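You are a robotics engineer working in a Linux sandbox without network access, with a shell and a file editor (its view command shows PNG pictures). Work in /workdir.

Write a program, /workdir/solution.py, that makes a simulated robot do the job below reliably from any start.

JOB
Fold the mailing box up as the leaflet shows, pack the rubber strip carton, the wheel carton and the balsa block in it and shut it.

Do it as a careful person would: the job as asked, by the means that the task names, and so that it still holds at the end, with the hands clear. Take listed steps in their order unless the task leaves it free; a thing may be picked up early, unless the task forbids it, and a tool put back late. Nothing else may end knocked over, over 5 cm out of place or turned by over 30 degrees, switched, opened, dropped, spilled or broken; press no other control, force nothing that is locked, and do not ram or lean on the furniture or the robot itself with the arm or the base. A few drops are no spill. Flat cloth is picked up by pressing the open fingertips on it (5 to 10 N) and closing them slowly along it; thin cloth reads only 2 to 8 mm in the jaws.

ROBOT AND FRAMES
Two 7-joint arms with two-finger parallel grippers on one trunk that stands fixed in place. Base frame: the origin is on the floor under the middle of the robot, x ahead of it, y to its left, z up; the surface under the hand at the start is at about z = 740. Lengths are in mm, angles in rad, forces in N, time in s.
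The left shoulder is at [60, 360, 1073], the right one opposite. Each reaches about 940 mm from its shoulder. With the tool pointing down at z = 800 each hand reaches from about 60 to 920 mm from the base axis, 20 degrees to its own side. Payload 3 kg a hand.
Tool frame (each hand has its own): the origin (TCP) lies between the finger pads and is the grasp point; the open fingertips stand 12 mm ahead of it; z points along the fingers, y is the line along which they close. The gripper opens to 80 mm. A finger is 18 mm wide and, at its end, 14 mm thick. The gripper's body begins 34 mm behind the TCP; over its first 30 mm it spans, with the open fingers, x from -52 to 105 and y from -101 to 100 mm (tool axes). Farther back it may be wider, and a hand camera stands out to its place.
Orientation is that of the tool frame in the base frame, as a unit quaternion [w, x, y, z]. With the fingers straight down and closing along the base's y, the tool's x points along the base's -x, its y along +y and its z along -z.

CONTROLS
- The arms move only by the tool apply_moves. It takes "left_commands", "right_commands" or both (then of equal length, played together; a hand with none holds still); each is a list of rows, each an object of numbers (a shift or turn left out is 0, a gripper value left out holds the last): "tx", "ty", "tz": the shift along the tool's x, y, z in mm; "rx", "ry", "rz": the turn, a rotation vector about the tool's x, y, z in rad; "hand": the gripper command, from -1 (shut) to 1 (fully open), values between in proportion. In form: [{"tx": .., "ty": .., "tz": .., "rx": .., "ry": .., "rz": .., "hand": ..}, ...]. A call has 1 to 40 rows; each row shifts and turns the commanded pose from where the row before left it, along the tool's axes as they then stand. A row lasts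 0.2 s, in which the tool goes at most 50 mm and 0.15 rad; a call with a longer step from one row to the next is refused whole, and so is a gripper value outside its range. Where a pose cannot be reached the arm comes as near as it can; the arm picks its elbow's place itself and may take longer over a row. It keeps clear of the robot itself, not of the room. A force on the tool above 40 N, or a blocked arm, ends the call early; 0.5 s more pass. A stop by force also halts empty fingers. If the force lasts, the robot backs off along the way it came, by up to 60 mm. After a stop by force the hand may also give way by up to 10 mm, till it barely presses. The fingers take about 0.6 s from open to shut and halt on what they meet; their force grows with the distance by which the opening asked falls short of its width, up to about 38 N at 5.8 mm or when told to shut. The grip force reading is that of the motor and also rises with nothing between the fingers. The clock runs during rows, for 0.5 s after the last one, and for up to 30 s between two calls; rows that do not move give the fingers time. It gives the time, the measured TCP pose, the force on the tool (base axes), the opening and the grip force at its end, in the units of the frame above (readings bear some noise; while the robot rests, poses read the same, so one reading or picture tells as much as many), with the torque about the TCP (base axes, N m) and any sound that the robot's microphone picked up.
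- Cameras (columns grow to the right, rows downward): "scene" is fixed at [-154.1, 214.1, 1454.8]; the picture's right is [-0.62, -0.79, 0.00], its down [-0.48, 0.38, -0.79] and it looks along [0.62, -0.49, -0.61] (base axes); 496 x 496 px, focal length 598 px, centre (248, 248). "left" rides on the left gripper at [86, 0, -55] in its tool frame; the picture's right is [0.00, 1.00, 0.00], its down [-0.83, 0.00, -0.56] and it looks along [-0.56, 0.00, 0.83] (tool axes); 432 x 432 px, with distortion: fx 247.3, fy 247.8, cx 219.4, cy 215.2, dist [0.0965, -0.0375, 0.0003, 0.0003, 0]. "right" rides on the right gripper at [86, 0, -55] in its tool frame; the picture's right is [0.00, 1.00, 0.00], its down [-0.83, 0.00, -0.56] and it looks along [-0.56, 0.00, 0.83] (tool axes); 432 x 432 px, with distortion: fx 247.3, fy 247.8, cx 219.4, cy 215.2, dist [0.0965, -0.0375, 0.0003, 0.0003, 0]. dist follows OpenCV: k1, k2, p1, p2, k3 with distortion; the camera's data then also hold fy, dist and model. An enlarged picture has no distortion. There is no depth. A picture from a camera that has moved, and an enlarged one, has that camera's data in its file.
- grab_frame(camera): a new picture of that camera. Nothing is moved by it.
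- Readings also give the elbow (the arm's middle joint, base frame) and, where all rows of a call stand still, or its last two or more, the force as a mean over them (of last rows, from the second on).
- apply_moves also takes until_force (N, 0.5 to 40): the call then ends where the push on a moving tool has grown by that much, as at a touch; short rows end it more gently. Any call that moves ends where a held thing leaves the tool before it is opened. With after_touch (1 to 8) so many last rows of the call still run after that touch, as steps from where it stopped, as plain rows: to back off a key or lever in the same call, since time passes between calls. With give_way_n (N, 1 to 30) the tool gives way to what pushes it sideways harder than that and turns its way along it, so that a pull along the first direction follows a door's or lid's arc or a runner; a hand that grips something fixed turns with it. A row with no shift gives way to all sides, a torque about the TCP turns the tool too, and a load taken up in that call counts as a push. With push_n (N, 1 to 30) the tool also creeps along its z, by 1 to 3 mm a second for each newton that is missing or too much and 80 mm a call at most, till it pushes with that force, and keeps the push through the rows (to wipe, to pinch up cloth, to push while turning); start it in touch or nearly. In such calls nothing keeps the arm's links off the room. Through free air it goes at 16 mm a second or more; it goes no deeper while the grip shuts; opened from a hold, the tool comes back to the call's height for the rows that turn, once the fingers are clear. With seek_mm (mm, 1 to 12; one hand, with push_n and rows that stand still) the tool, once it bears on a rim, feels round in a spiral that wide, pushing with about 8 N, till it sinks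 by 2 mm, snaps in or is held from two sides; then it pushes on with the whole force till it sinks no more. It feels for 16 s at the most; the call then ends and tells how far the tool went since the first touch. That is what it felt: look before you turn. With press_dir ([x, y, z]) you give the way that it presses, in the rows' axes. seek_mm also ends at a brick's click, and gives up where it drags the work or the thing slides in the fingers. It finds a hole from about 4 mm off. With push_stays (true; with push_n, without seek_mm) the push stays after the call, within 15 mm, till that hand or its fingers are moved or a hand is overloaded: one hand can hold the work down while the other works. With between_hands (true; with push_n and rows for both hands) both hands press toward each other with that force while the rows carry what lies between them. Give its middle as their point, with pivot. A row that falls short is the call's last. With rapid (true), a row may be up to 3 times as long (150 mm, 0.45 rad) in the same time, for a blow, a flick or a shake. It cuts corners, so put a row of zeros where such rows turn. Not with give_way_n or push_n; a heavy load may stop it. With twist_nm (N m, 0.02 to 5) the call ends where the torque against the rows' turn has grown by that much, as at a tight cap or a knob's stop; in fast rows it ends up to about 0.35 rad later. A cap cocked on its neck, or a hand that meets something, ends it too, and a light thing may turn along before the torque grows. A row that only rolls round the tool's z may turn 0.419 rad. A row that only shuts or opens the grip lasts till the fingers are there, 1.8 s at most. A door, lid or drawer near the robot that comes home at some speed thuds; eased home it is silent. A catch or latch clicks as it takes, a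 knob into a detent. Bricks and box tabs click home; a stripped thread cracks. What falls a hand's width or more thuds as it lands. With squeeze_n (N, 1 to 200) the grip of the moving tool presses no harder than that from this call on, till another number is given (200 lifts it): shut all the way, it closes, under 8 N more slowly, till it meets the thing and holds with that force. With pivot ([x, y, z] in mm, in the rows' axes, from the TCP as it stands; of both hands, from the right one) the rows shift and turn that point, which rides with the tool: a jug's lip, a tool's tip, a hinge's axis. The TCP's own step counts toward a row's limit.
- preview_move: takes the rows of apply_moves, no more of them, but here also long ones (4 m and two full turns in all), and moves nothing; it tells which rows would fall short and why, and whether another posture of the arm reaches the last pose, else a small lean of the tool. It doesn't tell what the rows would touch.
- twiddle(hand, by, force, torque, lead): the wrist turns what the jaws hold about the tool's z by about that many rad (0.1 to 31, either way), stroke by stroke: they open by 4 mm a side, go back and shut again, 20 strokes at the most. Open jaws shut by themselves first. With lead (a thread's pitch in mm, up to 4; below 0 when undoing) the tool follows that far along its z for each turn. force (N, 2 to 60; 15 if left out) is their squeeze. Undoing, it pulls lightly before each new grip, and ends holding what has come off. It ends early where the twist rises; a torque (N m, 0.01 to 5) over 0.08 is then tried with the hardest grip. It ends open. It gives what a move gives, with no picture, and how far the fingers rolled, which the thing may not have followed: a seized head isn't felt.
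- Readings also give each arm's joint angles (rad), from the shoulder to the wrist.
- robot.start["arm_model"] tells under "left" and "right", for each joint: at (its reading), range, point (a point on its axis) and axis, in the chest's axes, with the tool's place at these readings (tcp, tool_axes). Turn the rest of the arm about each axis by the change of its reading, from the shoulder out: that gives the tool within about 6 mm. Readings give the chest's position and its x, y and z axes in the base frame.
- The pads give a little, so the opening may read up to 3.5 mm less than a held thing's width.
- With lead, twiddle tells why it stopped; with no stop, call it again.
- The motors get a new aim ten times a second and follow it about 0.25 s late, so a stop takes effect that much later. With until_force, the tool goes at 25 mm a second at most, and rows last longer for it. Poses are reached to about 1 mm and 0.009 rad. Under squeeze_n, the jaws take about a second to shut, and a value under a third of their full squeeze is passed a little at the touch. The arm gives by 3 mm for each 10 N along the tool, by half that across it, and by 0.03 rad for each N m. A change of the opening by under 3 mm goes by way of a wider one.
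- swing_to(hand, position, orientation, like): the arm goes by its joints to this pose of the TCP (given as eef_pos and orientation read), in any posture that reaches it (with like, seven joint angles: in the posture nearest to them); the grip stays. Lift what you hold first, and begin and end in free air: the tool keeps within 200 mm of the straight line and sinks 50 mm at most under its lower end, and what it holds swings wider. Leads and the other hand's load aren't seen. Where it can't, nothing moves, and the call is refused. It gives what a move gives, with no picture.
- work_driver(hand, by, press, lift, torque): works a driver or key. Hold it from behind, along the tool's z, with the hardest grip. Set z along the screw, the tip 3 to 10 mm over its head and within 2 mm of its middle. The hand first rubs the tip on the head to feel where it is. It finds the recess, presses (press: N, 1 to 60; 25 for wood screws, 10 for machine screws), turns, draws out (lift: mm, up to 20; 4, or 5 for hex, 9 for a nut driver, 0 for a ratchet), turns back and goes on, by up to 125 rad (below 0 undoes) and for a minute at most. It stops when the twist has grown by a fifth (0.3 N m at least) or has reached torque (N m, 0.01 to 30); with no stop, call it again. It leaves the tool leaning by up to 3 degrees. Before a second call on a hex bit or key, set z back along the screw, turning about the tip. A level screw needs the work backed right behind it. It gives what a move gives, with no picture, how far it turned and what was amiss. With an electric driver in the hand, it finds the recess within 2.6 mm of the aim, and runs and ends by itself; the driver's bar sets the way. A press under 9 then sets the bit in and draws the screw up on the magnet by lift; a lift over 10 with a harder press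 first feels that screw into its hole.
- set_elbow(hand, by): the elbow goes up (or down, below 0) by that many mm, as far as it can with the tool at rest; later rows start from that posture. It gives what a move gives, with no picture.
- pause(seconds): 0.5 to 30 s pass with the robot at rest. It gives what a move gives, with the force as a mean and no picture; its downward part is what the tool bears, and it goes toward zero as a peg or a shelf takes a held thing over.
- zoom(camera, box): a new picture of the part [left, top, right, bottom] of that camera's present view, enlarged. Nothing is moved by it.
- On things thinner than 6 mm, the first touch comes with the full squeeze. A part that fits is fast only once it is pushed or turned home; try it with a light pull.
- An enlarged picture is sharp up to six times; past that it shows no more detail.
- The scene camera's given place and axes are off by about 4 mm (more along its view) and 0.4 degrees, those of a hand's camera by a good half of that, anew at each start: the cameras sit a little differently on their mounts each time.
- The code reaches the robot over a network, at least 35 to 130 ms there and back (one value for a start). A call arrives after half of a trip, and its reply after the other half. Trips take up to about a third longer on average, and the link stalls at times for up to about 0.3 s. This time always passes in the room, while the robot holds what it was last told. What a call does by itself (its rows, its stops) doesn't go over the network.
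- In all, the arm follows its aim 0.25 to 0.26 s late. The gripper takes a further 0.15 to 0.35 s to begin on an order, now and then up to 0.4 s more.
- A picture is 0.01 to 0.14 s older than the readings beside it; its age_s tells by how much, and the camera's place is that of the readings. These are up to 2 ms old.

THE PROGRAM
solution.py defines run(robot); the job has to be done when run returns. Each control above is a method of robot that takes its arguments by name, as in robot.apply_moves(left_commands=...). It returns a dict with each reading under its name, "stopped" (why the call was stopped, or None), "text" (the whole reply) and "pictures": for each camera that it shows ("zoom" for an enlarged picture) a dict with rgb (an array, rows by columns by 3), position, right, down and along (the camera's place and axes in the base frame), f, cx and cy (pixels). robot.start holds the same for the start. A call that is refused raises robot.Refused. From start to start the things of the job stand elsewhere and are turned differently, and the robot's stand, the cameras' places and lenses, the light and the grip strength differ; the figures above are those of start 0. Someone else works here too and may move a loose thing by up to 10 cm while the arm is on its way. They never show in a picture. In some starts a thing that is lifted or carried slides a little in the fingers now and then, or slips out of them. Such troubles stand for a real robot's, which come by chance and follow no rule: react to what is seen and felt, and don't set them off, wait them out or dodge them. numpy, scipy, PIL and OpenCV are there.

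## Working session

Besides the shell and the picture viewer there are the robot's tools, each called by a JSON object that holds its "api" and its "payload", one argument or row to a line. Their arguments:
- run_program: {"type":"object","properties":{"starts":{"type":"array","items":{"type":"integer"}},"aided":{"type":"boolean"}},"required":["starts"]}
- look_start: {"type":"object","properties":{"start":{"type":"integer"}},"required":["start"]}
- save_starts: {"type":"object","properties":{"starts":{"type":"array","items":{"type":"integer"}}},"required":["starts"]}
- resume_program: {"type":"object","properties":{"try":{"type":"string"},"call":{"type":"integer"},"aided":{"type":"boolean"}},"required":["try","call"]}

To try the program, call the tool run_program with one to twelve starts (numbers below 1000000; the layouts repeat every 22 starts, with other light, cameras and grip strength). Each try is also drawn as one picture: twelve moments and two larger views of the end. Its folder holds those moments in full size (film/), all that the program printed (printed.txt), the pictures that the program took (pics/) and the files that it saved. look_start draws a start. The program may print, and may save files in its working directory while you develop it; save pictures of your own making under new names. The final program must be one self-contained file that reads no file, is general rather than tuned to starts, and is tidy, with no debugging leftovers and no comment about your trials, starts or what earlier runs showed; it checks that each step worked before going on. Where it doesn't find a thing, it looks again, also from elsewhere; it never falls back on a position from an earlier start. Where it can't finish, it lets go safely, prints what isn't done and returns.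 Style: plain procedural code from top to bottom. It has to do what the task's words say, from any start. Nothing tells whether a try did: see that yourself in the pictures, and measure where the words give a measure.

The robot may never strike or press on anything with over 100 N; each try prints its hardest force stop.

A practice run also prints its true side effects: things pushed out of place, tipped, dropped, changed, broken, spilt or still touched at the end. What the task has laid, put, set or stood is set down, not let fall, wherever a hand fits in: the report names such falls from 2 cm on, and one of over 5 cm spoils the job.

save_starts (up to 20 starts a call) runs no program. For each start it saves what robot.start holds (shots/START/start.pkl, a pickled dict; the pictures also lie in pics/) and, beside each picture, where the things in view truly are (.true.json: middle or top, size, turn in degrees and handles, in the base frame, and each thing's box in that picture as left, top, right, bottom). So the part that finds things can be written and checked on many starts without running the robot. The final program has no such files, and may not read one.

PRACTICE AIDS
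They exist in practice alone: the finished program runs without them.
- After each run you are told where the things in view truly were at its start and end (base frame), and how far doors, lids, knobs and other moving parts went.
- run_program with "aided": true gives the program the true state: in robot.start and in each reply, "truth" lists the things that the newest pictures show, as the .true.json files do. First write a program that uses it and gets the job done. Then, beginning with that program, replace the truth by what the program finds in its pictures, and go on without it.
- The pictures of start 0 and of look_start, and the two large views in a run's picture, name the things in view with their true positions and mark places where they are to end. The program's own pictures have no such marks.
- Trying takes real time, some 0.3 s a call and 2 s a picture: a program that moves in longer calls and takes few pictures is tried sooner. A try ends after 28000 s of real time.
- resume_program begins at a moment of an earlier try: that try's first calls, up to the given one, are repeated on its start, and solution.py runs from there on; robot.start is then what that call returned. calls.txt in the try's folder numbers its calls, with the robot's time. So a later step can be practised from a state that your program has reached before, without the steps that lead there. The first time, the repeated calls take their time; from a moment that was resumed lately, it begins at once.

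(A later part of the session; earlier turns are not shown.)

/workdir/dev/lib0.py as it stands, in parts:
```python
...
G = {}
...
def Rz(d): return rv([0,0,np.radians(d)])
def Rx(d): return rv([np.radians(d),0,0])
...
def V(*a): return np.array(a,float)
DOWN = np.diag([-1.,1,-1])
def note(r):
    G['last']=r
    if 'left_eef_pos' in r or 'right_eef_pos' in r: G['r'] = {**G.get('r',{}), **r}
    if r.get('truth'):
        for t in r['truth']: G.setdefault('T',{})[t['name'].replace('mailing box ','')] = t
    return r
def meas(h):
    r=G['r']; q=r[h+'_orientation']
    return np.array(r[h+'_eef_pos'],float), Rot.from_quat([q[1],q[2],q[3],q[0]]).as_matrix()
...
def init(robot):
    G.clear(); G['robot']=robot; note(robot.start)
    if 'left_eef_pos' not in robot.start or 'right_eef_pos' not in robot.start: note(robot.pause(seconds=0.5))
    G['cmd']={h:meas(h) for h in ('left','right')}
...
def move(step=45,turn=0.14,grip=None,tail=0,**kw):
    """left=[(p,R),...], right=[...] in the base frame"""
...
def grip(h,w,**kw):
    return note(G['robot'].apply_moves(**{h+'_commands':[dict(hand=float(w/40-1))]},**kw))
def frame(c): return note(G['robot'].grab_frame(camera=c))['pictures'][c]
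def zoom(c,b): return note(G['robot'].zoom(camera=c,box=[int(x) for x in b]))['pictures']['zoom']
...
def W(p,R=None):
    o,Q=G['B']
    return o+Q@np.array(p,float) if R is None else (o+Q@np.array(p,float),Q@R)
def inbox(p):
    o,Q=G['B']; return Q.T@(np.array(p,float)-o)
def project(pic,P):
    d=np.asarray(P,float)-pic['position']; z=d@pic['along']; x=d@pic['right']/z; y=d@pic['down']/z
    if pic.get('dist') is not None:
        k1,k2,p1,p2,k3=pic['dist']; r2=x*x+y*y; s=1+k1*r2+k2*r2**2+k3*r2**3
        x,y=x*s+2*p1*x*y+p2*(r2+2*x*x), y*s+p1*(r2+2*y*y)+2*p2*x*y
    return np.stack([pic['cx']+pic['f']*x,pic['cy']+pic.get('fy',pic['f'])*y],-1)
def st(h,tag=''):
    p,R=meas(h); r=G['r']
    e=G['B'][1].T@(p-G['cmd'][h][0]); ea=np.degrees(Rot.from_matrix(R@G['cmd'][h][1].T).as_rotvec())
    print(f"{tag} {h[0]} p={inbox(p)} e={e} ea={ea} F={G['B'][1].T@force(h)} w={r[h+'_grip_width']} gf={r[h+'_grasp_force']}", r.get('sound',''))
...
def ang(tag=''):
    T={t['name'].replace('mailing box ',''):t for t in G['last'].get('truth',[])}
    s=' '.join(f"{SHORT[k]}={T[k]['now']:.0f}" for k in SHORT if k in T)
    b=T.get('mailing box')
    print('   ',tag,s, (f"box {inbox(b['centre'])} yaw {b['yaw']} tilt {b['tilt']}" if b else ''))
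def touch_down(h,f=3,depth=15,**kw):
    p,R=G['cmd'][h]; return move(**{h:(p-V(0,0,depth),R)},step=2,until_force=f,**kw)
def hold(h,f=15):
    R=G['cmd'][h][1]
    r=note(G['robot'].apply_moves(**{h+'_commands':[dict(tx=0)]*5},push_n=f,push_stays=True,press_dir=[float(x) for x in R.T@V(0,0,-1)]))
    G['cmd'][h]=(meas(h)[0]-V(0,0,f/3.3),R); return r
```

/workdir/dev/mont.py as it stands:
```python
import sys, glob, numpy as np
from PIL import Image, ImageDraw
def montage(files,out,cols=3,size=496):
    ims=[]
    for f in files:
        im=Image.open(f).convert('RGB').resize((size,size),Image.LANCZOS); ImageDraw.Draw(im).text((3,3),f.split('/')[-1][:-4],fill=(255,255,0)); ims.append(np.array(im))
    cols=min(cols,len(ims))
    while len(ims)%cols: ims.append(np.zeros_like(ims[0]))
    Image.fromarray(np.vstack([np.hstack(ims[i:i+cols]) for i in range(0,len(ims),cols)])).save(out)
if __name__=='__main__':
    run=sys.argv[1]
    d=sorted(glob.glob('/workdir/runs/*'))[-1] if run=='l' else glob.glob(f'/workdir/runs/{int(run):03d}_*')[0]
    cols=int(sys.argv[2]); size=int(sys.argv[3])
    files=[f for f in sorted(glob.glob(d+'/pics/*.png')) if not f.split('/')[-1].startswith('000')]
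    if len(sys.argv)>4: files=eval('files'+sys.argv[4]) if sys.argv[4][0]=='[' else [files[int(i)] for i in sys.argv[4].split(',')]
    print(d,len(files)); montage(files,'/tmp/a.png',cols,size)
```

{"api": "run_program", "payload": {
  "starts": [9],
  "aided": true
}}

```text
start 9: the program ran to its end; ended at 21 s after 20 calls; force stops 0; side effects: spares pack is still touched; picture: runs/007_start9/film.png
truly, at the start (base frame, mm): mailing box middle [555.0, 170.0, 741.0], turned -6.0 degrees; rubber strip carton middle [435.0, -98.0, 754.0], turned -69.0 degrees; mailing box inside top [555.0, 172.0, 743.0], turned -6.0 degrees; wheel carton middle [573.0, -171.0, 753.0], turned 136.0 degrees; balsa block middle [555.0, -82.0, 752.0], turned 163.0 degrees; mailing box back wall middle [565.0, 271.0, 741.0], turned to -0.0 degrees (shut 90.0, open 0.0); mailing box lid middle [574.0, 367.0, 741.0], turned to 0.0 degrees (shut 90.0, open 0.0); mailing box right back ear middle [683.0, 259.0, 741.0], turned to 0.0 degrees (shut 90.0, open 0.0); mailing box right lid wing middle [683.0, 359.0, 741.0], turned to 0.0 degrees (shut 90.0, open 0.0); mailing box left back ear middle [446.0, 283.0, 741.0], turned to 0.0 degrees (shut 90.0, open 0.0); mailing box left lid wing middle [466.0, 381.0, 741.0], turned to 0.0 degrees (shut 90.0, open 0.0); polishing cloth middle [443.0, -361.0, 754.0], its own corners [[332.0, -288.0, 755.0], [358.0, -375.0, 741.0], [558.0, -382.0, 741.0], [502.0, -273.0, 741.0]], 38% lying open; mailing box lid flap middle [583.0, 459.0, 741.0], turned to 0.0 degrees (shut 90.0, open 0.0); mailing box right side middle [673.0, 158.0, 741.0], turned to 0.0 degrees (shut 90.0, open 0.0); mailing box left side middle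 [436.0, 182.0, 741.0], turned to 0.0 degrees (shut 90.0, open 0.0); box leaflet middle [827.0, 112.0, 873.0], turned -97.0 degrees
truly, at the end (base frame, mm): mailing box middle [557.0, 170.0, 741.0], turned -5.0 degrees; mailing box inside top [558.0, 172.0, 743.0], turned -5.0 degrees; wheel carton middle [573.0, -171.0, 753.0], turned 136.0 degrees; balsa block middle [555.0, -82.0, 752.0], turned 163.0 degrees; mailing box back wall middle [567.0, 271.0, 741.0], turned to 0.1 degrees (shut 90.0, open 0.0); mailing box left side middle [439.0, 181.0, 741.0], turned to 0.1 degrees (shut 90.0, open 0.0); mailing box left front ear middle [429.0, 77.0, 742.0], turned to -0.0 degrees (shut 90.0, open 0.0); mailing box left back ear middle [448.0, 281.0, 742.0], turned to 0.1 degrees (shut 90.0, open 0.0); mailing box right back ear middle [685.0, 260.0, 742.0], turned to 0.1 degrees (shut 90.0, open 0.0); mailing box right side middle [676.0, 159.0, 742.0], turned to 0.1 degrees (shut 90.0, open 0.0); mailing box lid middle [575.0, 367.0, 742.0], turned to -0.1 degrees (shut 90.0, open 0.0); mailing box front wall middle [548.0, 68.0, 742.0], turned to -0.0 degrees (shut 90.0, open 0.0); mailing box wall top middle [546.0, 43.0, 742.0], turned to -0.0 degrees (shut 90.0, open 0.0); mailing box left lid wing middle [467.0, 380.0, 742.0], turned to -0.0 degrees (shut 90.0, open 0.0); mailing box right lid wing middle [684.0, 360.0, 742.0], turned to -0.0 degrees (shut 90.0, open 0.0); mailing box inner wall middle [544.0, 17.0, 742.0], turned to -0.0 degrees (shut 90.0, open 0.0)
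truly, parts that move: mailing box back wall turns from 90 (shut) to 0 (open) degrees: -0 at the start, -0 to 0.1 on the way, 0.1 at the end; mailing box lid turns from 90 (shut) to 0 (open) degrees: 0 at the start, -0.1 to 0 on the way, -0.1 at the end; mailing box right back ear turns from 90 (shut) to 0 (open) degrees: 0 at the start, 0 to 0.1 on the way, 0.1 at the end; mailing box right lid wing turns from 90 (shut) to 0 (open) degrees: 0 at the start, 0 to 0 on the way, -0 at the end; mailing box left back ear turns from 90 (shut) to 0 (open) degrees: 0 at the start, 0 to 0.1 on the way, 0.1 at the end; mailing box left lid wing turns from 90 (shut) to 0 (open) degrees: 0 at the start, 0 to 0 on the way, -0 at the end; mailing box lid flap turns from 90 (shut) to 0 (open) degrees: 0 at the start, 0 to 0 on the way, 0 at the end; mailing box right side turns from 90 (shut) to 0 (open) degrees: 0 at the start, 0 to 0.1 on the way, 0.1 at the end
.1] F=[-1.  -2.4  4.4] w=0.1 gf=18.5 
-157 r p=[-159.6  -40.4   12.4] e=[-2.6 -0.4  1.1] ea=[-0.  -0.2  0.1] F=[-2.4 -0.6  2.4] w=0.1 gf=18.3 
     LS=0 RS=0 LFE=-0 LBE=0 RBE=0 FW=-0 WT=-0 BW=0 LID=-0 LW=0 RW=0 box [0. 0. 1.] yaw -6.0 tilt 0
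-155 r p=[-157.   -40.1   12.3] e=[-2.  -0.1  1. ] ea=[-0.  -0.2  0.1] F=[-1.4 -0.3  2.6] w=0.1 gf=18.1 
     LS=0 RS=0 LFE=-0 LBE=0 RBE=0 FW=-0 WT=-0 BW=0 LID=-0 LW=0 RW=0 box [0. 0. 1.] yaw -6.0 tilt 0
-153 r p=[-155.1  -40.3   12.3] e=[-2.1 -0.3  1. ] ea=[-0.  -0.2  0.1] F=[-2.1  1.   1.9] w=0.1 gf=18.8 
     LS=0 RS=0 LFE=-0 LBE=0 RBE=0 FW=-0 WT=-0 BW=0 LID=-0 LW=0 RW=0 box [0. 0. 1.] yaw -6.0 tilt 0
-151 r p=[-154.6  -40.5   12.3] e=[-3.6 -0.5  1. ] ea=[-0.1 -0.1  0.1] F=[-5.  -0.2  3.9] w=0.1 gf=18.0 
     LS=0 RS=0 LFE=-0 LBE=0 RBE=0 FW=-0 WT=-0 BW=0 LID=-0 LW=0 RW=0 box [0. 0. 1.] yaw -6.0 tilt 0
3 r p=[-153.1  -40.8   12.7] e=[-2.2 -0.8 -1. ] ea=[-0.2 -0.1  0. ] F=[-4.3 -0.6 -0.2] w=0.1 gf=18.2 
     LS=0 RS=0 LFE=-0 LBE=0 RBE=0 FW=-0 WT=-0 BW=0 LID=-0 LW=0 RW=0 box [1.  0.1 1. ] yaw -5.0 tilt 0
6 r p=[-153.   -40.6   14.9] e=[-2.2 -0.6 -1.1] ea=[-0.2  0.   0.1] F=[-3.9 -0.9 -1.6] w=0.1 gf=18.2 
     LS=3 RS=0 LFE=-0 LBE=0 RBE=0 FW=-0 WT=-0 BW=0 LID=-0 LW=0 RW=0 box [2.  0.2 1. ] yaw -5.0 tilt 0
10 r p=[-151.9  -41.9   18.2] e=[-1.6 -1.9 -0.9] ea=[-0.2 -0.1  0.1] F=[-2.3  1.2 -1.9] w=0.1 gf=17.8 
     LS=7 RS=0 LFE=-0 LBE=0 RBE=0 FW=-0 WT=-0 BW=0 LID=-0 LW=0 RW=0 box [2.  0.2 1. ] yaw -5.0 tilt 0
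15 r p=[-151.6  -41.7   20.8] e=[-2.1 -1.7 -2.1] ea=[-0.3  0.   0. ] F=[-3.8 -0.2 -3. ] w=0.1 gf=18.9 
     LS=9 RS=0 LFE=-0 LBE=0 RBE=0 FW=-0 WT=-0 BW=0 LID=-0 LW=0 RW=0 box [2.  0.2 1. ] yaw -5.0 tilt 0
20 r p=[-149.4  -40.5   26.6] e=[-1.1 -0.5 -0.1] ea=[-0.2 -0.2  0. ] F=[-0.4  0.6  0.5] w=0.1 gf=18.7 
     LS=0 RS=0 LFE=-0 LBE=0 RBE=0 FW=-0 WT=-0 BW=0 LID=-0 LW=0 RW=0 box [2.  0.2 1. ] yaw -5.0 tilt 0
30 r p=[-146.2  -40.2   34.6] e=[-1.2 -0.2  0.8] ea=[-0.2 -0.2  0. ] F=[-0.5 -0.7 -0.2] w=0.1 gf=18.2 
     LS=0 RS=0 LFE=-0 LBE=0 RBE=0 FW=-0 WT=-0 BW=0 LID=-0 LW=-0 RW=0 box [2.  0.2 1. ] yaw -5.0 tilt 0
45 r p=[-138.4  -40.2   44. ] e=[-0.6 -0.2  0.9] ea=[-0.2 -0.2  0. ] F=[0.2 0.4 0.2] w=0.1 gf=17.7 
     LS=0 RS=0 LFE=-0 LBE=0 RBE=0 FW=-0 WT=-0 BW=0 LID=-0 LW=-0 RW=-0 box [2.  0.2 1. ] yaw -5.0 tilt 0
     LS=0 RS=0 LBE=0 RBE=0 FW=-0 WT=-0 IW=-0 BW=0 LID=-0 LW=-0 RW=-0 box [2.  0.2 1. ] yaw -5.0 tilt 0
     LS=0 RS=0 LFE=-0 LBE=0 RBE=0 FW=-0 WT=-0 IW=-0 BW=0 LID=-0 LW=-0 RW=-0 box [2.  0.2 1. ] yaw -5.0 tilt 0
```

```bash
cd /workdir/dev; cat > e2.py <<'EOF'
def run(robot):
    init(robot); G['B']=(V(555,170,740),Rz(-5.6))
    RL=Rx(-30)@Rz(-90)@DOWN
    RR=Rz(90)@DOWN
    move(left=W((20,100,120),RL),right=W((-170,-40,150),RR),grip=dict(left=80,right=0))
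    frame('scene')
    move(left=W((20,70,28),RL)); r=touch_down('left'); hold('left',25)
    move(right=W((-159,-40,22),RR)); move(right=W((-159,-40,11),RR))
    x0=-148
    move(right=W((x0,-40,11.3),RR),step=3);st('right'); ang()
    for a in (6,12,20,30,45):
        t=np.radians(a)
        move(right=W((x0+45*(1-np.cos(t)),-40,11.3+45*np.sin(t)),RR),step=2); st('right',a); ang()
    for x,z in ((-125,43),(-115,43),(-135,43),(-160,43),(-105,43),(-150,43),(-95,43),(-150,43),(-85,43),(-140,43)):
        move(right=W((x,-40,z),RR),step=5); st('right',x); ang()
    note(robot.pause(seconds=10)); ang()
    frame('scene'); ang()
EOF
./mk lib0.py e2.py; sed -i 's/    print(f"{tag} {h\[0\]} p={inbox(p)} e={e} ea={ea} F.*/    print(f"{tag} {h[0]} p={inbox(p)} F={G['"'B'"'][1].T@force(h)} w={r[h+'"'_grip_width'"']}", r.get("sound",""))/; s/for k in SHORT if k in T)/for k in SHORT if k in T and abs(T[k]["now"])>0.6)/' lib0.py; ./mk lib0.py e2.py
```

```text
(no output)
```

{"api": "run_program", "payload": {
  "starts": [9],
  "aided": true
}}

```text
start 9: the program ran to its end; ended at 52 s after 25 calls; force stops 1, the hardest at 40 N; side effects: spares pack is still touched; picture: runs/008_start9/film.png
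truly, at the start (base frame, mm): mailing box middle [555.0, 170.0, 741.0], turned -6.0 degrees; rubber strip carton middle [435.0, -98.0, 754.0], turned -69.0 degrees; mailing box inside top [555.0, 172.0, 743.0], turned -6.0 degrees; wheel carton middle [573.0, -171.0, 753.0], turned 136.0 degrees; balsa block middle [555.0, -82.0, 752.0], turned 163.0 degrees; mailing box back wall middle [565.0, 271.0, 741.0], turned to -0.0 degrees (shut 90.0, open 0.0); mailing box lid middle [574.0, 367.0, 741.0], turned to 0.0 degrees (shut 90.0, open 0.0); mailing box right back ear middle [683.0, 259.0, 741.0], turned to 0.0 degrees (shut 90.0, open 0.0); mailing box right lid wing middle [683.0, 359.0, 741.0], turned to 0.0 degrees (shut 90.0, open 0.0); mailing box left back ear middle [446.0, 283.0, 741.0], turned to 0.0 degrees (shut 90.0, open 0.0); mailing box left lid wing middle [466.0, 381.0, 741.0], turned to 0.0 degrees (shut 90.0, open 0.0); polishing cloth middle [443.0, -361.0, 754.0], its own corners [[332.0, -288.0, 755.0], [358.0, -375.0, 741.0], [558.0, -382.0, 741.0], [502.0, -273.0, 741.0]], 38% lying open; mailing box lid flap middle [583.0, 459.0, 741.0], turned to 0.0 degrees (shut 90.0, open 0.0); mailing box right side middle [673.0, 158.0, 741.0], turned to 0.0 degrees (shut 90.0, open 0.0); mailing box left side middle [436.0, 182.0, 741.0], turned to 0.0 degrees (shut 90.0, open 0.0); box leaflet middle [827.0, 112.0, 873.0], turned -97.0 degrees
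truly, at the end (base frame, mm): mailing box middle [562.0, 172.0, 741.0], turned -4.0 degrees; mailing box inside top [562.0, 174.0, 743.0], turned -4.0 degrees; wheel carton middle [573.0, -171.0, 753.0], turned 136.0 degrees; balsa block middle [555.0, -82.0, 752.0], turned 163.0 degrees; mailing box back wall middle [570.0, 273.0, 741.0], turned to 0.0 degrees (shut 90.0, open 0.0); mailing box left side middle [443.0, 180.0, 742.0], turned to 1.3 degrees (shut 90.0, open 0.0); mailing box left front ear middle [436.0, 76.0, 742.0], turned to -0.0 degrees (shut 90.0, open 0.0); mailing box right back ear middle [688.0, 264.0, 742.0], turned to 0.2 degrees (shut 90.0, open 0.0); mailing box right side middle [681.0, 163.0, 742.0], turned to 0.1 degrees (shut 90.0, open 0.0); mailing box lid middle [576.0, 370.0, 741.0], turned to -0.0 degrees (shut 90.0, open 0.0); mailing box left back ear middle [451.0, 281.0, 742.0], turned to 0.2 degrees (shut 90.0, open 0.0); mailing box right lid wing middle [685.0, 365.0, 742.0], turned to 0.0 degrees (shut 90.0, open 0.0); mailing box front wall middle [555.0, 70.0, 742.0], turned to 0.0 degrees (shut 90.0, open 0.0); mailing box wall top middle [553.0, 45.0, 742.0], turned to 0.0 degrees (shut 90.0, open 0.0); mailing box left lid wing middle [468.0, 380.0, 742.0], turned to 0.0 degrees (shut 90.0, open 0.0); mailing box inner wall middle [551.0, 19.0, 742.0], turned to -0.0 degrees (shut 90.0, open 0.0)
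truly, parts that move: mailing box back wall turns from 90 (shut) to 0 (open) degrees: -0 at the start, -0 to 0.1 on the way, 0 at the end; mailing box lid turns from 90 (shut) to 0 (open) degrees: 0 at the start, -0.1 to 0 on the way, -0 at the end; mailing box right back ear turns from 90 (shut) to 0 (open) degrees: 0 at the start, 0 to 0.3 on the way, 0.2 at the end; mailing box right lid wing turns from 90 (shut) to 0 (open) degrees: 0 at the start, 0 to 0 on the way, 0 at the end; mailing box left back ear turns from 90 (shut) to 0 (open) degrees: 0 at the start, 0 to 0.2 on the way, 0.2 at the end; mailing box left lid wing turns from 90 (shut) to 0 (open) degrees: 0 at the start, 0 to 0 on the way, 0 at the end; mailing box lid flap turns from 90 (shut) to 0 (open) degrees: 0 at the start, 0 to 0 on the way, 0 at the end; mailing box right side turns from 90 (shut) to 0 (open) degrees: 0 at the start, 0 to 0.1 on the way, 0.1 at the end
  stopped: stopped in row 1 (right hand): the force on the tool passed its limit at 40 N (the readings are from after the stop); the commanded pose is now the measured one
 r p=[-149.2  -40.4   12.3] F=[-4.7 -2.1  4.1] w=0.0 
      box [5.8 2.6 1. ] yaw -4.0 tilt 0
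6 r p=[-148.2  -40.4   16.1] F=[0.  0.9 0.1] w=0.0 
     LS=1 box [6.8 2.7 1. ] yaw -4.0 tilt 0
12 r p=[-148.   -40.6   20.5] F=[ 0.5 -0.2  0. ] w=0.0 
     LS=1 box [6.8 2.7 1. ] yaw -4.0 tilt 0
20 r p=[-145.9  -40.4   25.8] F=[ 0.3 -0.4 -0.4] w=0.0 
     LS=1 box [6.8 2.7 1. ] yaw -4.0 tilt 0
30 r p=[-142.7  -40.1   33.5] F=[ 0.2 -0.3  1.1] w=0.0 
     LS=1 box [6.8 2.7 1. ] yaw -4.0 tilt 0
45 r p=[-135.   -39.9   42.9] F=[-0.4 -0.3 -0.6] w=0.0 
     LS=1 box [6.8 2.7 1. ] yaw -4.0 tilt 0
-125 r p=[-125.5  -40.7   43.7] F=[-0.4  0.4 -1.1] w=0.0 
     LS=1 box [6.8 2.7 1. ] yaw -4.0 tilt 0
-115 r p=[-114.9  -40.8   43.3] F=[ 0.7 -0.2  1.4] w=0.0 
     LS=1 box [6.8 2.7 1. ] yaw -4.0 tilt 0
-135 r p=[-135.5  -40.5   43.4] F=[0.6 0.7 0.5] w=0.0 
     LS=1 box [6.8 2.7 1. ] yaw -4.0 tilt 0
-160 r p=[-160.6  -40.    43.5] F=[-0.6 -0.3 -0.4] w=0.0 
     LS=1 box [6.8 2.7 1. ] yaw -4.0 tilt 0
-105 r p=[-106.   -40.5   43.5] F=[0.6 0.8 0.2] w=0.0 
     LS=1 box [6.8 2.7 1. ] yaw -4.0 tilt 0
-150 r p=[-150.6  -40.    43.3] F=[0.6 0.5 0.7] w=0.0 
     LS=1 box [6.8 2.7 1. ] yaw -4.0 tilt 0
-95 r p=[-96.2 -40.6  43.2] F=[ 0.2 -0.6  0.4] w=0.0 
     LS=1 box [6.8 2.7 1. ] yaw -4.0 tilt 0
-150 r p=[-150.5  -40.    43.8] F=[ 1.  -0.1  0. ] w=0.0 
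     LS=1 box [6.8 2.7 1. ] yaw -4.0 tilt 0
-85 r p=[-85.9 -40.   43.3] F=[-0.9  0.2  0.3] w=0.0 
     LS=1 box [6.8 2.7 1. ] yaw -4.0 tilt 0
-140 r p=[-140.2  -40.5   42.8] F=[-0.3 -0.6 -0.4] w=0.0 
     LS=1 box [6.8 2.7 1. ] yaw -4.0 tilt 0
     LS=1 box [6.8 2.7 1. ] yaw -4.0 tilt 0
     LS=1 box [6.8 2.7 1. ] yaw -4.0 tilt 0
```

View /workdir/runs/008_start9/film.png

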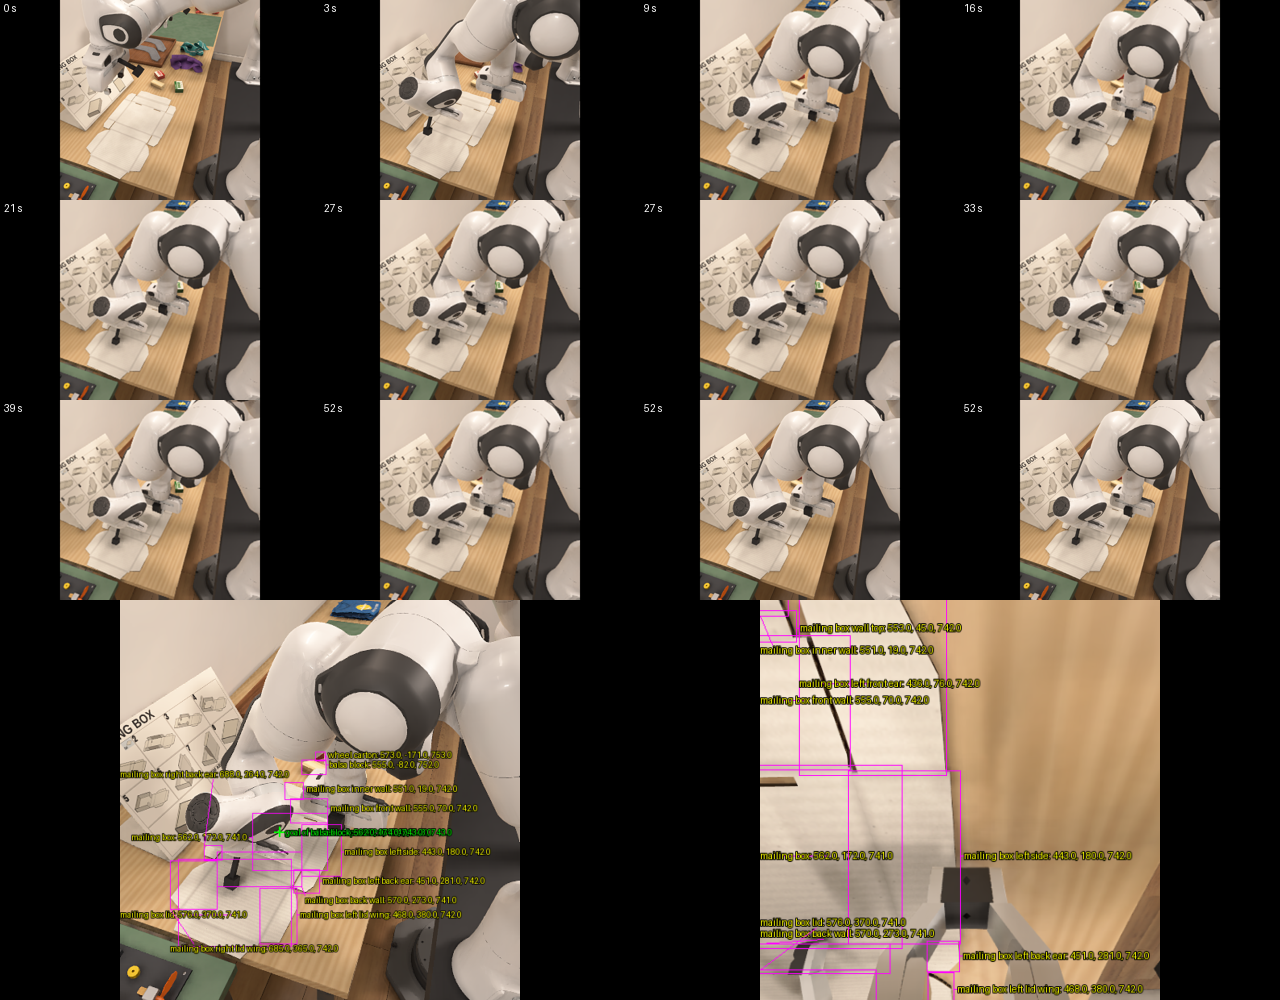

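```bash
cd /workdir; cat runs/008_start9/calls.txt | head -12; head -5 runs/008_start9/printed.txt
```

```text
1 3.3 s apply_moves
2 3.4 s grab_frame
3 4.5 s apply_moves
4 6.6 s apply_moves
5 8.1 s apply_moves
6 9.4 s apply_moves
7 10.5 s apply_moves
8 12.0 s apply_moves
9 13.2 s apply_moves
10 14.3 s apply_moves
11 15.7 s apply_moves
12 17.1 s apply_moves
  stopped: stopped in row 1 (right hand): the force on the tool passed its limit at 40 N (the readings are from after the stop); the commanded pose is now the measured one
 r p=[-149.2  -40.4   12.3] F=[-4.7 -2.1  4.1] w=0.0 
      box [5.8 2.6 1. ] yaw -4.0 tilt 0
6 r p=[-148.2  -40.4   16.1] F=[0.  0.9 0.1] w=0.0 
     LS=1 box [6.8 2.7 1. ] yaw -4.0 tilt 0
```

```bash
cd /workdir/dev; sed -i 's/move(right=W((-159,-40,22),RR)); move(right=W((-159,-40,11),RR))/move(right=W((-159,-40,18),RR)); move(right=W((-159,-40,11.3),RR),step=1.5)/' e2.py; ./mk lib0.py e2.py
```

```text
(no output)
```

{"api": "run_program", "payload": {
  "starts": [9],
  "aided": true
}}

```text
start 9: the program ran to its end; ended at 53 s after 25 calls; force stops 0; side effects: spares pack is still touched; picture: runs/009_start9/film.png
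truly, at the start (base frame, mm): mailing box middle [555.0, 170.0, 741.0], turned -6.0 degrees; rubber strip carton middle [435.0, -98.0, 754.0], turned -69.0 degrees; mailing box inside top [555.0, 172.0, 743.0], turned -6.0 degrees; wheel carton middle [573.0, -171.0, 753.0], turned 136.0 degrees; balsa block middle [555.0, -82.0, 752.0], turned 163.0 degrees; mailing box back wall middle [565.0, 271.0, 741.0], turned to -0.0 degrees (shut 90.0, open 0.0); mailing box lid middle [574.0, 367.0, 741.0], turned to 0.0 degrees (shut 90.0, open 0.0); mailing box right back ear middle [683.0, 259.0, 741.0], turned to 0.0 degrees (shut 90.0, open 0.0); mailing box right lid wing middle [683.0, 359.0, 741.0], turned to 0.0 degrees (shut 90.0, open 0.0); mailing box left back ear middle [446.0, 283.0, 741.0], turned to 0.0 degrees (shut 90.0, open 0.0); mailing box left lid wing middle [466.0, 381.0, 741.0], turned to 0.0 degrees (shut 90.0, open 0.0); polishing cloth middle [443.0, -361.0, 754.0], its own corners [[332.0, -288.0, 755.0], [358.0, -375.0, 741.0], [558.0, -382.0, 741.0], [502.0, -273.0, 741.0]], 38% lying open; mailing box lid flap middle [583.0, 459.0, 741.0], turned to 0.0 degrees (shut 90.0, open 0.0); mailing box right side middle [673.0, 158.0, 741.0], turned to 0.0 degrees (shut 90.0, open 0.0); mailing box left side middle [436.0, 182.0, 741.0], turned to 0.0 degrees (shut 90.0, open 0.0); box leaflet middle [827.0, 112.0, 873.0], turned -97.0 degrees
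truly, at the end (base frame, mm): mailing box middle [558.0, 170.0, 741.0], turned -5.0 degrees; mailing box inside top [558.0, 172.0, 743.0], turned -5.0 degrees; wheel carton middle [573.0, -171.0, 753.0], turned 136.0 degrees; balsa block middle [555.0, -82.0, 752.0], turned 163.0 degrees; mailing box back wall middle [567.0, 272.0, 741.0], turned to 0.2 degrees (shut 90.0, open 0.0); mailing box left side middle [440.0, 181.0, 747.0], turned to 13.7 degrees (shut 90.0, open 0.0); mailing box left front ear middle [431.0, 77.0, 747.0], turned to -0.0 degrees (shut 90.0, open 0.0); mailing box right back ear middle [686.0, 261.0, 742.0], turned to 1.5 degrees (shut 90.0, open 0.0); mailing box right side middle [677.0, 160.0, 742.0], turned to 0.1 degrees (shut 90.0, open 0.0); mailing box lid middle [576.0, 368.0, 742.0], turned to -0.1 degrees (shut 90.0, open 0.0); mailing box left back ear middle [449.0, 281.0, 747.0], turned to 1.3 degrees (shut 90.0, open 0.0); mailing box right lid wing middle [685.0, 361.0, 742.0], turned to 0.0 degrees (shut 90.0, open 0.0); mailing box front wall middle [549.0, 69.0, 742.0], turned to -0.0 degrees (shut 90.0, open 0.0); mailing box wall top middle [547.0, 43.0, 742.0], turned to -0.0 degrees (shut 90.0, open 0.0); mailing box left lid wing middle [467.0, 380.0, 742.0], turned to -0.0 degrees (shut 90.0, open 0.0); mailing box inner wall middle [545.0, 18.0, 742.0], turned to -0.0 degrees (shut 90.0, open 0.0)
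truly, parts that move: mailing box back wall turns from 90 (shut) to 0 (open) degrees: -0 at the start, -0 to 3.4 on the way, 0.2 at the end; mailing box lid turns from 90 (shut) to 0 (open) degrees: 0 at the start, -0.1 to 0 on the way, -0.1 at the end; mailing box right back ear turns from 90 (shut) to 0 (open) degrees: 0 at the start, 0 to 3.2 on the way, 1.5 at the end; mailing box right lid wing turns from 90 (shut) to 0 (open) degrees: 0 at the start, 0 to 0 on the way, 0 at the end; mailing box left back ear turns from 90 (shut) to 0 (open) degrees: 0 at the start, 0 to 2.1 on the way, 1.3 at the end; mailing box left lid wing turns from 90 (shut) to 0 (open) degrees: 0 at the start, 0 to 0 on the way, -0 at the end; mailing box lid flap turns from 90 (shut) to 0 (open) degrees: 0 at the start, 0 to 0 on the way, 0 at the end; mailing box right side turns from 90 (shut) to 0 (open) degrees: 0 at the start, 0 to 0.1 on the way, 0.1 at the end
 r p=[-153.9  -39.7   12.3] F=[-10.6  -2.8   4.6] w=0.0 
      box [0. 0. 1.] yaw -6.0 tilt 0
6 r p=[-151.7  -40.8   15.4] F=[-5.7  0.  -0.8] w=0.0 
     LS=4 box [2.  0.2 1. ] yaw -5.0 tilt 0
12 r p=[-151.3  -41.5   20. ] F=[-4.   2.8 -2.3] w=0.0 
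     LS=8 RBE=1 BW=1 box [2.  0.2 2. ] yaw -5.0 tilt 1
20 r p=[-150.3  -41.4   24.4] F=[-6.3 -0.  -2.2] w=0.0 
     LS=11 LBE=1 RBE=2 BW=2 box [3.  0.3 4. ] yaw -5.0 tilt 2
30 r p=[-148.6  -41.2   31.3] F=[-9.2 -1.4 -2. ] w=0.0 
     LS=15 LBE=2 RBE=3 BW=3 box [3.  0.3 6. ] yaw -5.0 tilt 3
45 r p=[-139.4  -41.1   42.2] F=[-6.8 -2.  -0.1] w=0.0 
     LS=39 LBE=1 RBE=2 box [4.  0.4 1. ] yaw -5.0 tilt 0
-125 r p=[-126.4  -41.2   43.7] F=[ 0.1 -0.3 -1.6] w=0.0 
     LS=14 LBE=1 RBE=2 box [4.  0.4 1. ] yaw -5.0 tilt 0
-115 r p=[-116.3  -39.9   43.2] F=[-1.2  0.2 -0.2] w=0.0 
     LS=14 LBE=1 RBE=2 box [4.  0.4 1. ] yaw -5.0 tilt 0
-135 r p=[-137.4  -40.3   43.9] F=[-0.5 -0.1  0.6] w=0.0 
     LS=14 LBE=1 RBE=2 box [4.  0.4 1. ] yaw -5.0 tilt 0
-160 r p=[-162.4  -39.6   44.3] F=[-0.5  0.3  1. ] w=0.0 
     LS=14 LBE=1 RBE=2 box [4.  0.4 1. ] yaw -5.0 tilt 0
-105 r p=[-107.4  -39.9   43.3] F=[-0.6 -0.2 -0.1] w=0.0 
     LS=14 LBE=1 RBE=2 box [4.  0.4 1. ] yaw -5.0 tilt 0
-150 r p=[-152.5  -40.5   43.4] F=[ 0.1 -0.4  0.1] w=0.0 
     LS=14 LBE=1 RBE=2 box [4.  0.4 1. ] yaw -5.0 tilt 0
-95 r p=[-97.5 -40.5  43.8] F=[-0.9  0.8 -0.1] w=0.0 
     LS=14 LBE=1 RBE=2 box [4.  0.4 1. ] yaw -5.0 tilt 0
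-150 r p=[-152.5  -39.9   43.9] F=[-0.5 -0.2 -0.6] w=0.0 
     LS=14 LBE=1 RBE=2 box [3.  0.3 1. ] yaw -5.0 tilt 0
-85 r p=[-87.5 -40.3  43.6] F=[-0.2  0.4  0.3] w=0.0 
     LS=14 LBE=1 RBE=2 box [3.  0.3 1. ] yaw -5.0 tilt 0
-140 r p=[-141.2  -40.4   43. ] F=[-0.7 -0.1 -0.1] w=0.0 
     LS=14 LBE=1 RBE=2 box [3.  0.3 1. ] yaw -5.0 tilt 0
     LS=14 LBE=1 RBE=2 box [3.  0.3 1. ] yaw -5.0 tilt 0
     LS=14 LBE=1 RBE=2 box [3.  0.3 1. ] yaw -5.0 tilt 0
```

```bash
cd /workdir/dev; cat >> lib0.py <<'EOF'
def fold_pose(o,u,side,phi,pt,w=0.0,ref='mid'):
    """tool pose in a crease's frame: o on the crease at table level, u outward, camera toward side*(z x u); pt=(u,z) of the reference point"""
    z=V(0,0,1); f=np.radians(phi)
    a=np.sin(f)*u-np.cos(f)*z; b=np.cos(f)*u+np.sin(f)*z
    x=side*np.cross(z,u); R=np.column_stack([x,np.cross(a,x),a])
    p=o+pt[0]*u+pt[1]*z-12.3*a
    if ref=='inner': p=p+b*w/2
    if ref=='outer': p=p-b*w/2
    return W(p,R)
def look(h,cam,target,up=(0,0,1),flip=False):
    """pose that puts the hand camera at cam looking at target (box frame)"""
    al=np.array(target,float)-cam; al/=np.linalg.norm(al)
    dn=np.array(up,float); dn=dn-al*(dn@al); dn/=np.linalg.norm(dn)
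    rt=np.cross(dn,al)
    C=np.column_stack([[0,1,0],[-.827,0,-.562],[-.562,0,.827]])
    R=Rot.from_matrix(np.column_stack([rt,dn,al])@C.T).as_matrix()
    return W(np.array(cam)-R@V(86,0,-55),R)
def watch(c,P,half=60):
    pic=G.get('pic_'+c)
    if c!='scene':
        p,R=meas(c); pic=dict(position=p+R@V(86,0,-55),right=R@V(0,1,0),down=R@V(-.827,0,-.562),along=R@V(-.562,0,.827),f=247.3,cx=219.4,cy=215.2); n=432
    else: pic=G['robot'].start['pictures']['scene']; n=496
    u,v=np.clip(project(pic,W(P)),half,n-half); return zoom(c,[u-half,v-half,u+half,v+half])
EOF
cat > e4.py <<'EOF'
def run(robot):
    init(robot); G['B']=(V(555,170,740),Rz(-5.6))
    h='left'; o=V(-96.5,0,0); u=V(-1,0,0); sd=-1
    P=lambda *a,**k: fold_pose(o,u,sd,*a,**k)
    move(left=P(0,(10,100)),right=look('right',V(-100,-300,130),V(-100,0,20)),grip=80)
    frame('right')
    move(left=P(-2,(-30,10),80,'inner')); move(left=P(-2,(-30,-2),80,'inner'),step=1.5); st(h,'down')
    grip(h,0,squeeze_n=12); st(h,'sq'); ang()
    def at(phi):
        f=np.radians(phi); zi=3+max(0,13.5*np.sin(f)); ui=-30+13.5*(np.cos(f)-1)*(f>0)
        b=V(np.cos(f),np.sin(f)); p=V(ui,zi-0.5)
        w=-(p@b)+np.sqrt((p@b)**2-p@p+45**2)
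        return P(phi,(ui,zi-5),w,'inner')
    for phi in (4,10,18,26,33):
        move(left=[at(phi-3),at(phi)],turn=0.04); st(h,phi); ang()
    watch('right',(-100,0,30),50)
    move(left=P(33,(-32,16),70,'inner'),grip=80,squeeze_n=200,tail=3); ang('rest')
    move(left=[P(20,(0,45)),P(0,(8,35)),P(0,(8,4.5))],step=10); ang(); watch('right',(-100,0,30),50)
    move(left=P(0,(0,4.5)),step=10); grip(h,0,squeeze_n=30); st(h,'pinch'); ang(); watch('right',(-100,0,30),50)
    grip(h,40); ang('rest'); 
    move(left=P(0,(0,25))); grip(h,0,squeeze_n=200); st(h,'pinch'); ang()
    for top in (15,25,33):
        move(left=[P(f,(-23.5*np.sin(np.radians(f)),1.5+23.5*np.cos(np.radians(f)))) for f in np.linspace(0,top,5)],turn=0.06); st(h,top); ang()
        if top==33: watch('right',(-100,0,30),50)
        move(left=[P(f,(-23.5*np.sin(np.radians(f)),1.5+23.5*np.cos(np.radians(f)))) for f in np.linspace(top,0,5)])
        grip(h,40); ang('rest')
        if top<33: grip(h,0)
    move(left=P(0,(0,100))); note(robot.pause(seconds=20)); ang('later')
EOF
./mk lib0.py e4.py
```

```text
(no output)
```

{"api": "run_program", "payload": {
  "starts": [9],
  "aided": true
}}

```text
start 9: the program ran to its end; ended at 70 s after 34 calls; force stops 1, the hardest at 40 N; side effects: none; picture: runs/010_start9/film.png
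truly, at the start (base frame, mm): mailing box middle [555.0, 170.0, 741.0], turned -6.0 degrees; rubber strip carton middle [435.0, -98.0, 754.0], turned -69.0 degrees; mailing box inside top [555.0, 172.0, 743.0], turned -6.0 degrees; wheel carton middle [573.0, -171.0, 753.0], turned 136.0 degrees; balsa block middle [555.0, -82.0, 752.0], turned 163.0 degrees; mailing box back wall middle [565.0, 271.0, 741.0], turned to -0.0 degrees (shut 90.0, open 0.0); mailing box lid middle [574.0, 367.0, 741.0], turned to 0.0 degrees (shut 90.0, open 0.0); mailing box right back ear middle [683.0, 259.0, 741.0], turned to 0.0 degrees (shut 90.0, open 0.0); mailing box right lid wing middle [683.0, 359.0, 741.0], turned to 0.0 degrees (shut 90.0, open 0.0); mailing box left back ear middle [446.0, 283.0, 741.0], turned to 0.0 degrees (shut 90.0, open 0.0); mailing box left lid wing middle [466.0, 381.0, 741.0], turned to 0.0 degrees (shut 90.0, open 0.0); polishing cloth middle [443.0, -361.0, 754.0], its own corners [[332.0, -288.0, 755.0], [358.0, -375.0, 741.0], [558.0, -382.0, 741.0], [502.0, -273.0, 741.0]], 38% lying open; mailing box lid flap middle [583.0, 459.0, 741.0], turned to 0.0 degrees (shut 90.0, open 0.0); mailing box right side middle [673.0, 158.0, 741.0], turned to 0.0 degrees (shut 90.0, open 0.0); mailing box left side middle [436.0, 182.0, 741.0], turned to 0.0 degrees (shut 90.0, open 0.0); box leaflet middle [827.0, 112.0, 873.0], turned -97.0 degrees
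truly, at the end (base frame, mm): mailing box middle [572.0, 169.0, 741.0], turned -5.0 degrees; rubber strip carton middle [435.0, -98.0, 754.0], turned -69.0 degrees; mailing box inside top [572.0, 171.0, 743.0], turned -5.0 degrees; balsa block middle [555.0, -82.0, 752.0], turned 163.0 degrees; mailing box left side middle [453.0, 179.0, 742.0], turned to 0.2 degrees (shut 90.0, open 0.0); mailing box left back ear middle [462.0, 279.0, 742.0], turned to 0.2 degrees (shut 90.0, open 0.0); mailing box left front ear middle [445.0, 75.0, 742.0], turned to 0.0 degrees (shut 90.0, open 0.0); mailing box inner wall middle [560.0, 16.0, 742.0], turned to -0.0 degrees (shut 90.0, open 0.0); mailing box back wall middle [580.0, 270.0, 741.0], turned to 0.0 degrees (shut 90.0, open 0.0); mailing box front wall middle [564.0, 67.0, 742.0], turned to 0.0 degrees (shut 90.0, open 0.0); mailing box wall top middle [562.0, 42.0, 742.0], turned to -0.0 degrees (shut 90.0, open 0.0); mailing box left lid wing middle [480.0, 378.0, 742.0], turned to 0.1 degrees (shut 90.0, open 0.0); mailing box lid middle [588.0, 366.0, 741.0], turned to -0.0 degrees (shut 90.0, open 0.0); mailing box right side middle [691.0, 159.0, 742.0], turned to 0.1 degrees (shut 90.0, open 0.0); mailing box right back ear middle [699.0, 260.0, 742.0], turned to 0.2 degrees (shut 90.0, open 0.0); mailing box right front ear middle [682.0, 55.0, 742.0], turned to 0.1 degrees (shut 90.0, open 0.0)
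truly, parts that move: mailing box back wall turns from 90 (shut) to 0 (open) degrees: -0 at the start, -0 to 0.1 on the way, 0 at the end; mailing box lid turns from 90 (shut) to 0 (open) degrees: 0 at the start, -0.1 to 0 on the way, -0 at the end; mailing box right back ear turns from 90 (shut) to 0 (open) degrees: 0 at the start, 0 to 0.2 on the way, 0.2 at the end; mailing box right lid wing turns from 90 (shut) to 0 (open) degrees: 0 at the start, 0 to 0 on the way, 0 at the end; mailing box left back ear turns from 90 (shut) to 0 (open) degrees: 0 at the start, 0 to 0.2 on the way, 0.2 at the end; mailing box left lid wing turns from 90 (shut) to 0 (open) degrees: 0 at the start, 0 to 0.1 on the way, 0.1 at the end; mailing box lid flap turns from 90 (shut) to 0 (open) degrees: 0 at the start, 0 to 0 on the way, 0 at the end; mailing box right side turns from 90 (shut) to 0 (open) degrees: 0 at the start, 0 to 0.1 on the way, 0.1 at the end
down l p=[-107.     0.1   13.8] F=[-3.5  1.8 14.4] w=80.1 
sq l p=[-109.3   -0.3   13.8] F=[-9.5  1.6 15.5] w=61.2 
      box [2.  0.2 1. ] yaw -6.0 tilt 0
  stopped: stopped in row 2 (left hand): the force on the tool passed its limit at 40 N (the readings are from after the stop); the commanded pose is now the measured one
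4 l p=[-108.7    0.1   14.6] F=[0.6 0.3 1.1] w=61.0 
      box [8.  0.8 1. ] yaw -5.0 tilt 0
10 l p=[-99.1  -0.9  21.1] F=[-4.3  0.9 10.2] w=59.2 
      box [11.9  1.2  1. ] yaw -5.0 tilt 0
18 l p=[-94.8  -0.9  26.6] F=[-4.2 -0.3  8.8] w=59.1 
      box [12.9  1.3  1. ] yaw -5.0 tilt 0
26 l p=[-88.9  -1.2  31.6] F=[-4.8  1.3  9.6] w=58.6 
      box [15.   0.5  1. ] yaw -5.0 tilt 0
33 l p=[-82.8  -1.2  35. ] F=[-6.3 -0.6 14.8] w=57.8 
      box [17.   0.7  1. ] yaw -5.0 tilt 0
    rest  box [17.   0.7  1. ] yaw -5.0 tilt 0
      box [17.   0.7  1. ] yaw -5.0 tilt 0
pinch l p=[-95.8  -0.8  16.5] F=[0.5 0.4 0.5] w=0.0 
      box [17.   0.7  1. ] yaw -5.0 tilt 0
    rest  box [17.   0.7  1. ] yaw -5.0 tilt 0
pinch l p=[-96.3  -1.4  37.6] F=[ 0.6  0.1 -0.2] w=0.0 
      box [17.   0.7  1. ] yaw -5.0 tilt 0
15 l p=[-87.3  -0.8  36.1] F=[-0.6  0.2 -0.6] w=0.0 
      box [17.   0.7  1. ] yaw -5.0 tilt 0
    rest  box [17.   0.7  1. ] yaw -5.0 tilt 0
25 l p=[-80.4  -0.8  34.1] F=[-0.2 -1.3 -0.3] w=0.3 
      box [17.   0.7  1. ] yaw -5.0 tilt 0
    rest  box [17.   0.7  1. ] yaw -5.0 tilt 0
33 l p=[-76.2  -0.1  31.4] F=[ 0.  -0.5 -0.3] w=0.0 
      box [17.   0.7  1. ] yaw -5.0 tilt 0
    rest  box [17.   0.7  1. ] yaw -5.0 tilt 0
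    later  box [17.   0.7  1. ] yaw -5.0 tilt 0
```

```bash
cd /workdir; python3 dev/mont.py l 5 320
```

```text
/workdir/runs/010_start9 5
```

View /tmp/a.png

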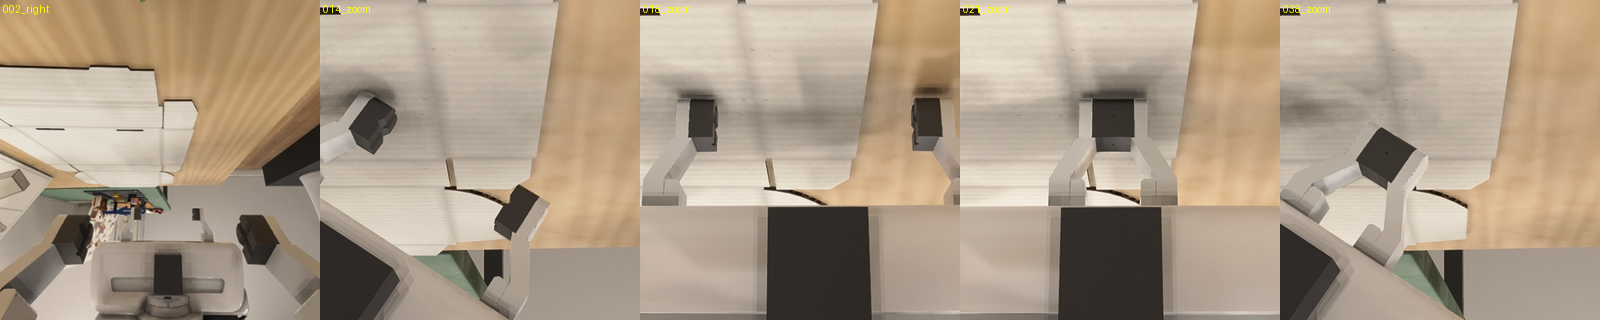

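```bash
cd /workdir; cat runs/010_start9/calls.txt | awk '{printf "%s:%s:%s  ", $1,$2,substr($4,1,5)}'; ls -l --time-style=full-iso runs/010_start9/pics/*.png runs/010_start9/film.png runs/010_start9/solution.py| awk '{print $7,$9}'
```

```text
1:3.0:apply  2:3.0:grab_  3:4.2:apply  4:6.3:apply  5:11.9:apply  6:12.8:apply  7:14.5:apply  8:16.1:apply  9:17.6:apply  10:19.0:apply  11:19.1:zoom  12:20.4:apply  13:22.8:apply  14:22.8:zoom  15:23.6:apply  16:25.4:apply  17:25.4:zoom  18:26.6:apply  19:27.3:apply  20:28.7:apply  21:31.1:apply  22:32.6:apply  23:34.0:apply  24:35.1:apply  25:37.5:apply  26:39.0:apply  27:40.4:apply  28:41.6:apply  29:44.7:apply  30:44.8:zoom  31:47.1:apply  32:48.7:apply  33:49.8:apply  34:70.4:pause  00:00:00.000000000 runs/010_start9/film.png
00:00:00.000000000 runs/010_start9/pics/000_left.png
00:00:00.000000000 runs/010_start9/pics/000_right.png
00:00:00.000000000 runs/010_start9/pics/000_scene.png
00:00:00.000000000 runs/010_start9/pics/002_right.png
00:00:00.000000000 runs/010_start9/pics/014_zoom.png
00:00:00.000000000 runs/010_start9/pics/018_zoom.png
00:00:00.000000000 runs/010_start9/pics/021_zoom.png
00:00:00.000000000 runs/010_start9/pics/038_zoom.png
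14:35:14.062515910 runs/010_start9/solution.py
```

View /workdir/runs/010_start9/film/02_13s.png

```text
The path /workdir/runs/010_start9/film/02_13s.png does not exist. Please provide a valid path.
```

```bash
cd /workdir/dev; cat > e4.py <<'EOF'
import time
def run(robot):
    init(robot); G['B']=(V(555,170,740),Rz(-5.6))
    h='left'
    move(right=look('right',V(0,-330,260),V(0,50,0)),left=W((0,0,200),DOWN))
    frame('right')
    for var,o,u,L in (('B',V(-96.5,0,0),V(-1,0,0),45),('A',V(-92,210,0),V(-1,0,0),37.5)):
        b=inbox(G['T']['mailing box']['centre']); o=o+V(b[0],b[1],0)
        P=lambda *a,**k: fold_pose(o,u,-1,*a,**k)
        s=12; w0=s+L+8
        move(left=P(0,(10,60)),grip=w0)
        move(left=P(-2,(-s-4,8),w0,'inner')); move(left=P(-2,(-s-4,-2.5),w0,'inner'),step=1.5); st(h,'down')
        if var=='A': grip(h,0,squeeze_n=12)
        else: grip(h,s+L-2.5)
        st(h,'sq'); ang(); print(G['r']['t'],G['r']['left_grasp_force'],G['r']['left_joint angles'],G['r']['left_ft_torque'])
        if var=='A': s=G['r']['left_grip_width']-L
        def at(phi):
            f=np.radians(phi); zi=3+max(0,13.5*np.sin(f)); ui=-s+13.5*(np.cos(f)-1)*(f>0)
            b=V(np.cos(f),np.sin(f)); p=V(ui,zi-0.5)
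            w=-(p@b)+np.sqrt((p@b)**2-p@p+L**2)
            return P(phi,(ui,zi-5),w,'inner')
        for phi in (1,4,10,18,26,33):
            move(left=at(phi),turn=0.03); st(h,phi); ang(f"{G['r']['t']} gf {G['r']['left_grasp_force']}")
        move(left=P(33,(-s-2,16),60,'inner'),grip=80,squeeze_n=200,tail=3); ang('rest')
        move(left=P(0,(0,100)))
EOF
./mk lib0.py e4.py
```

```text
(no output)
```

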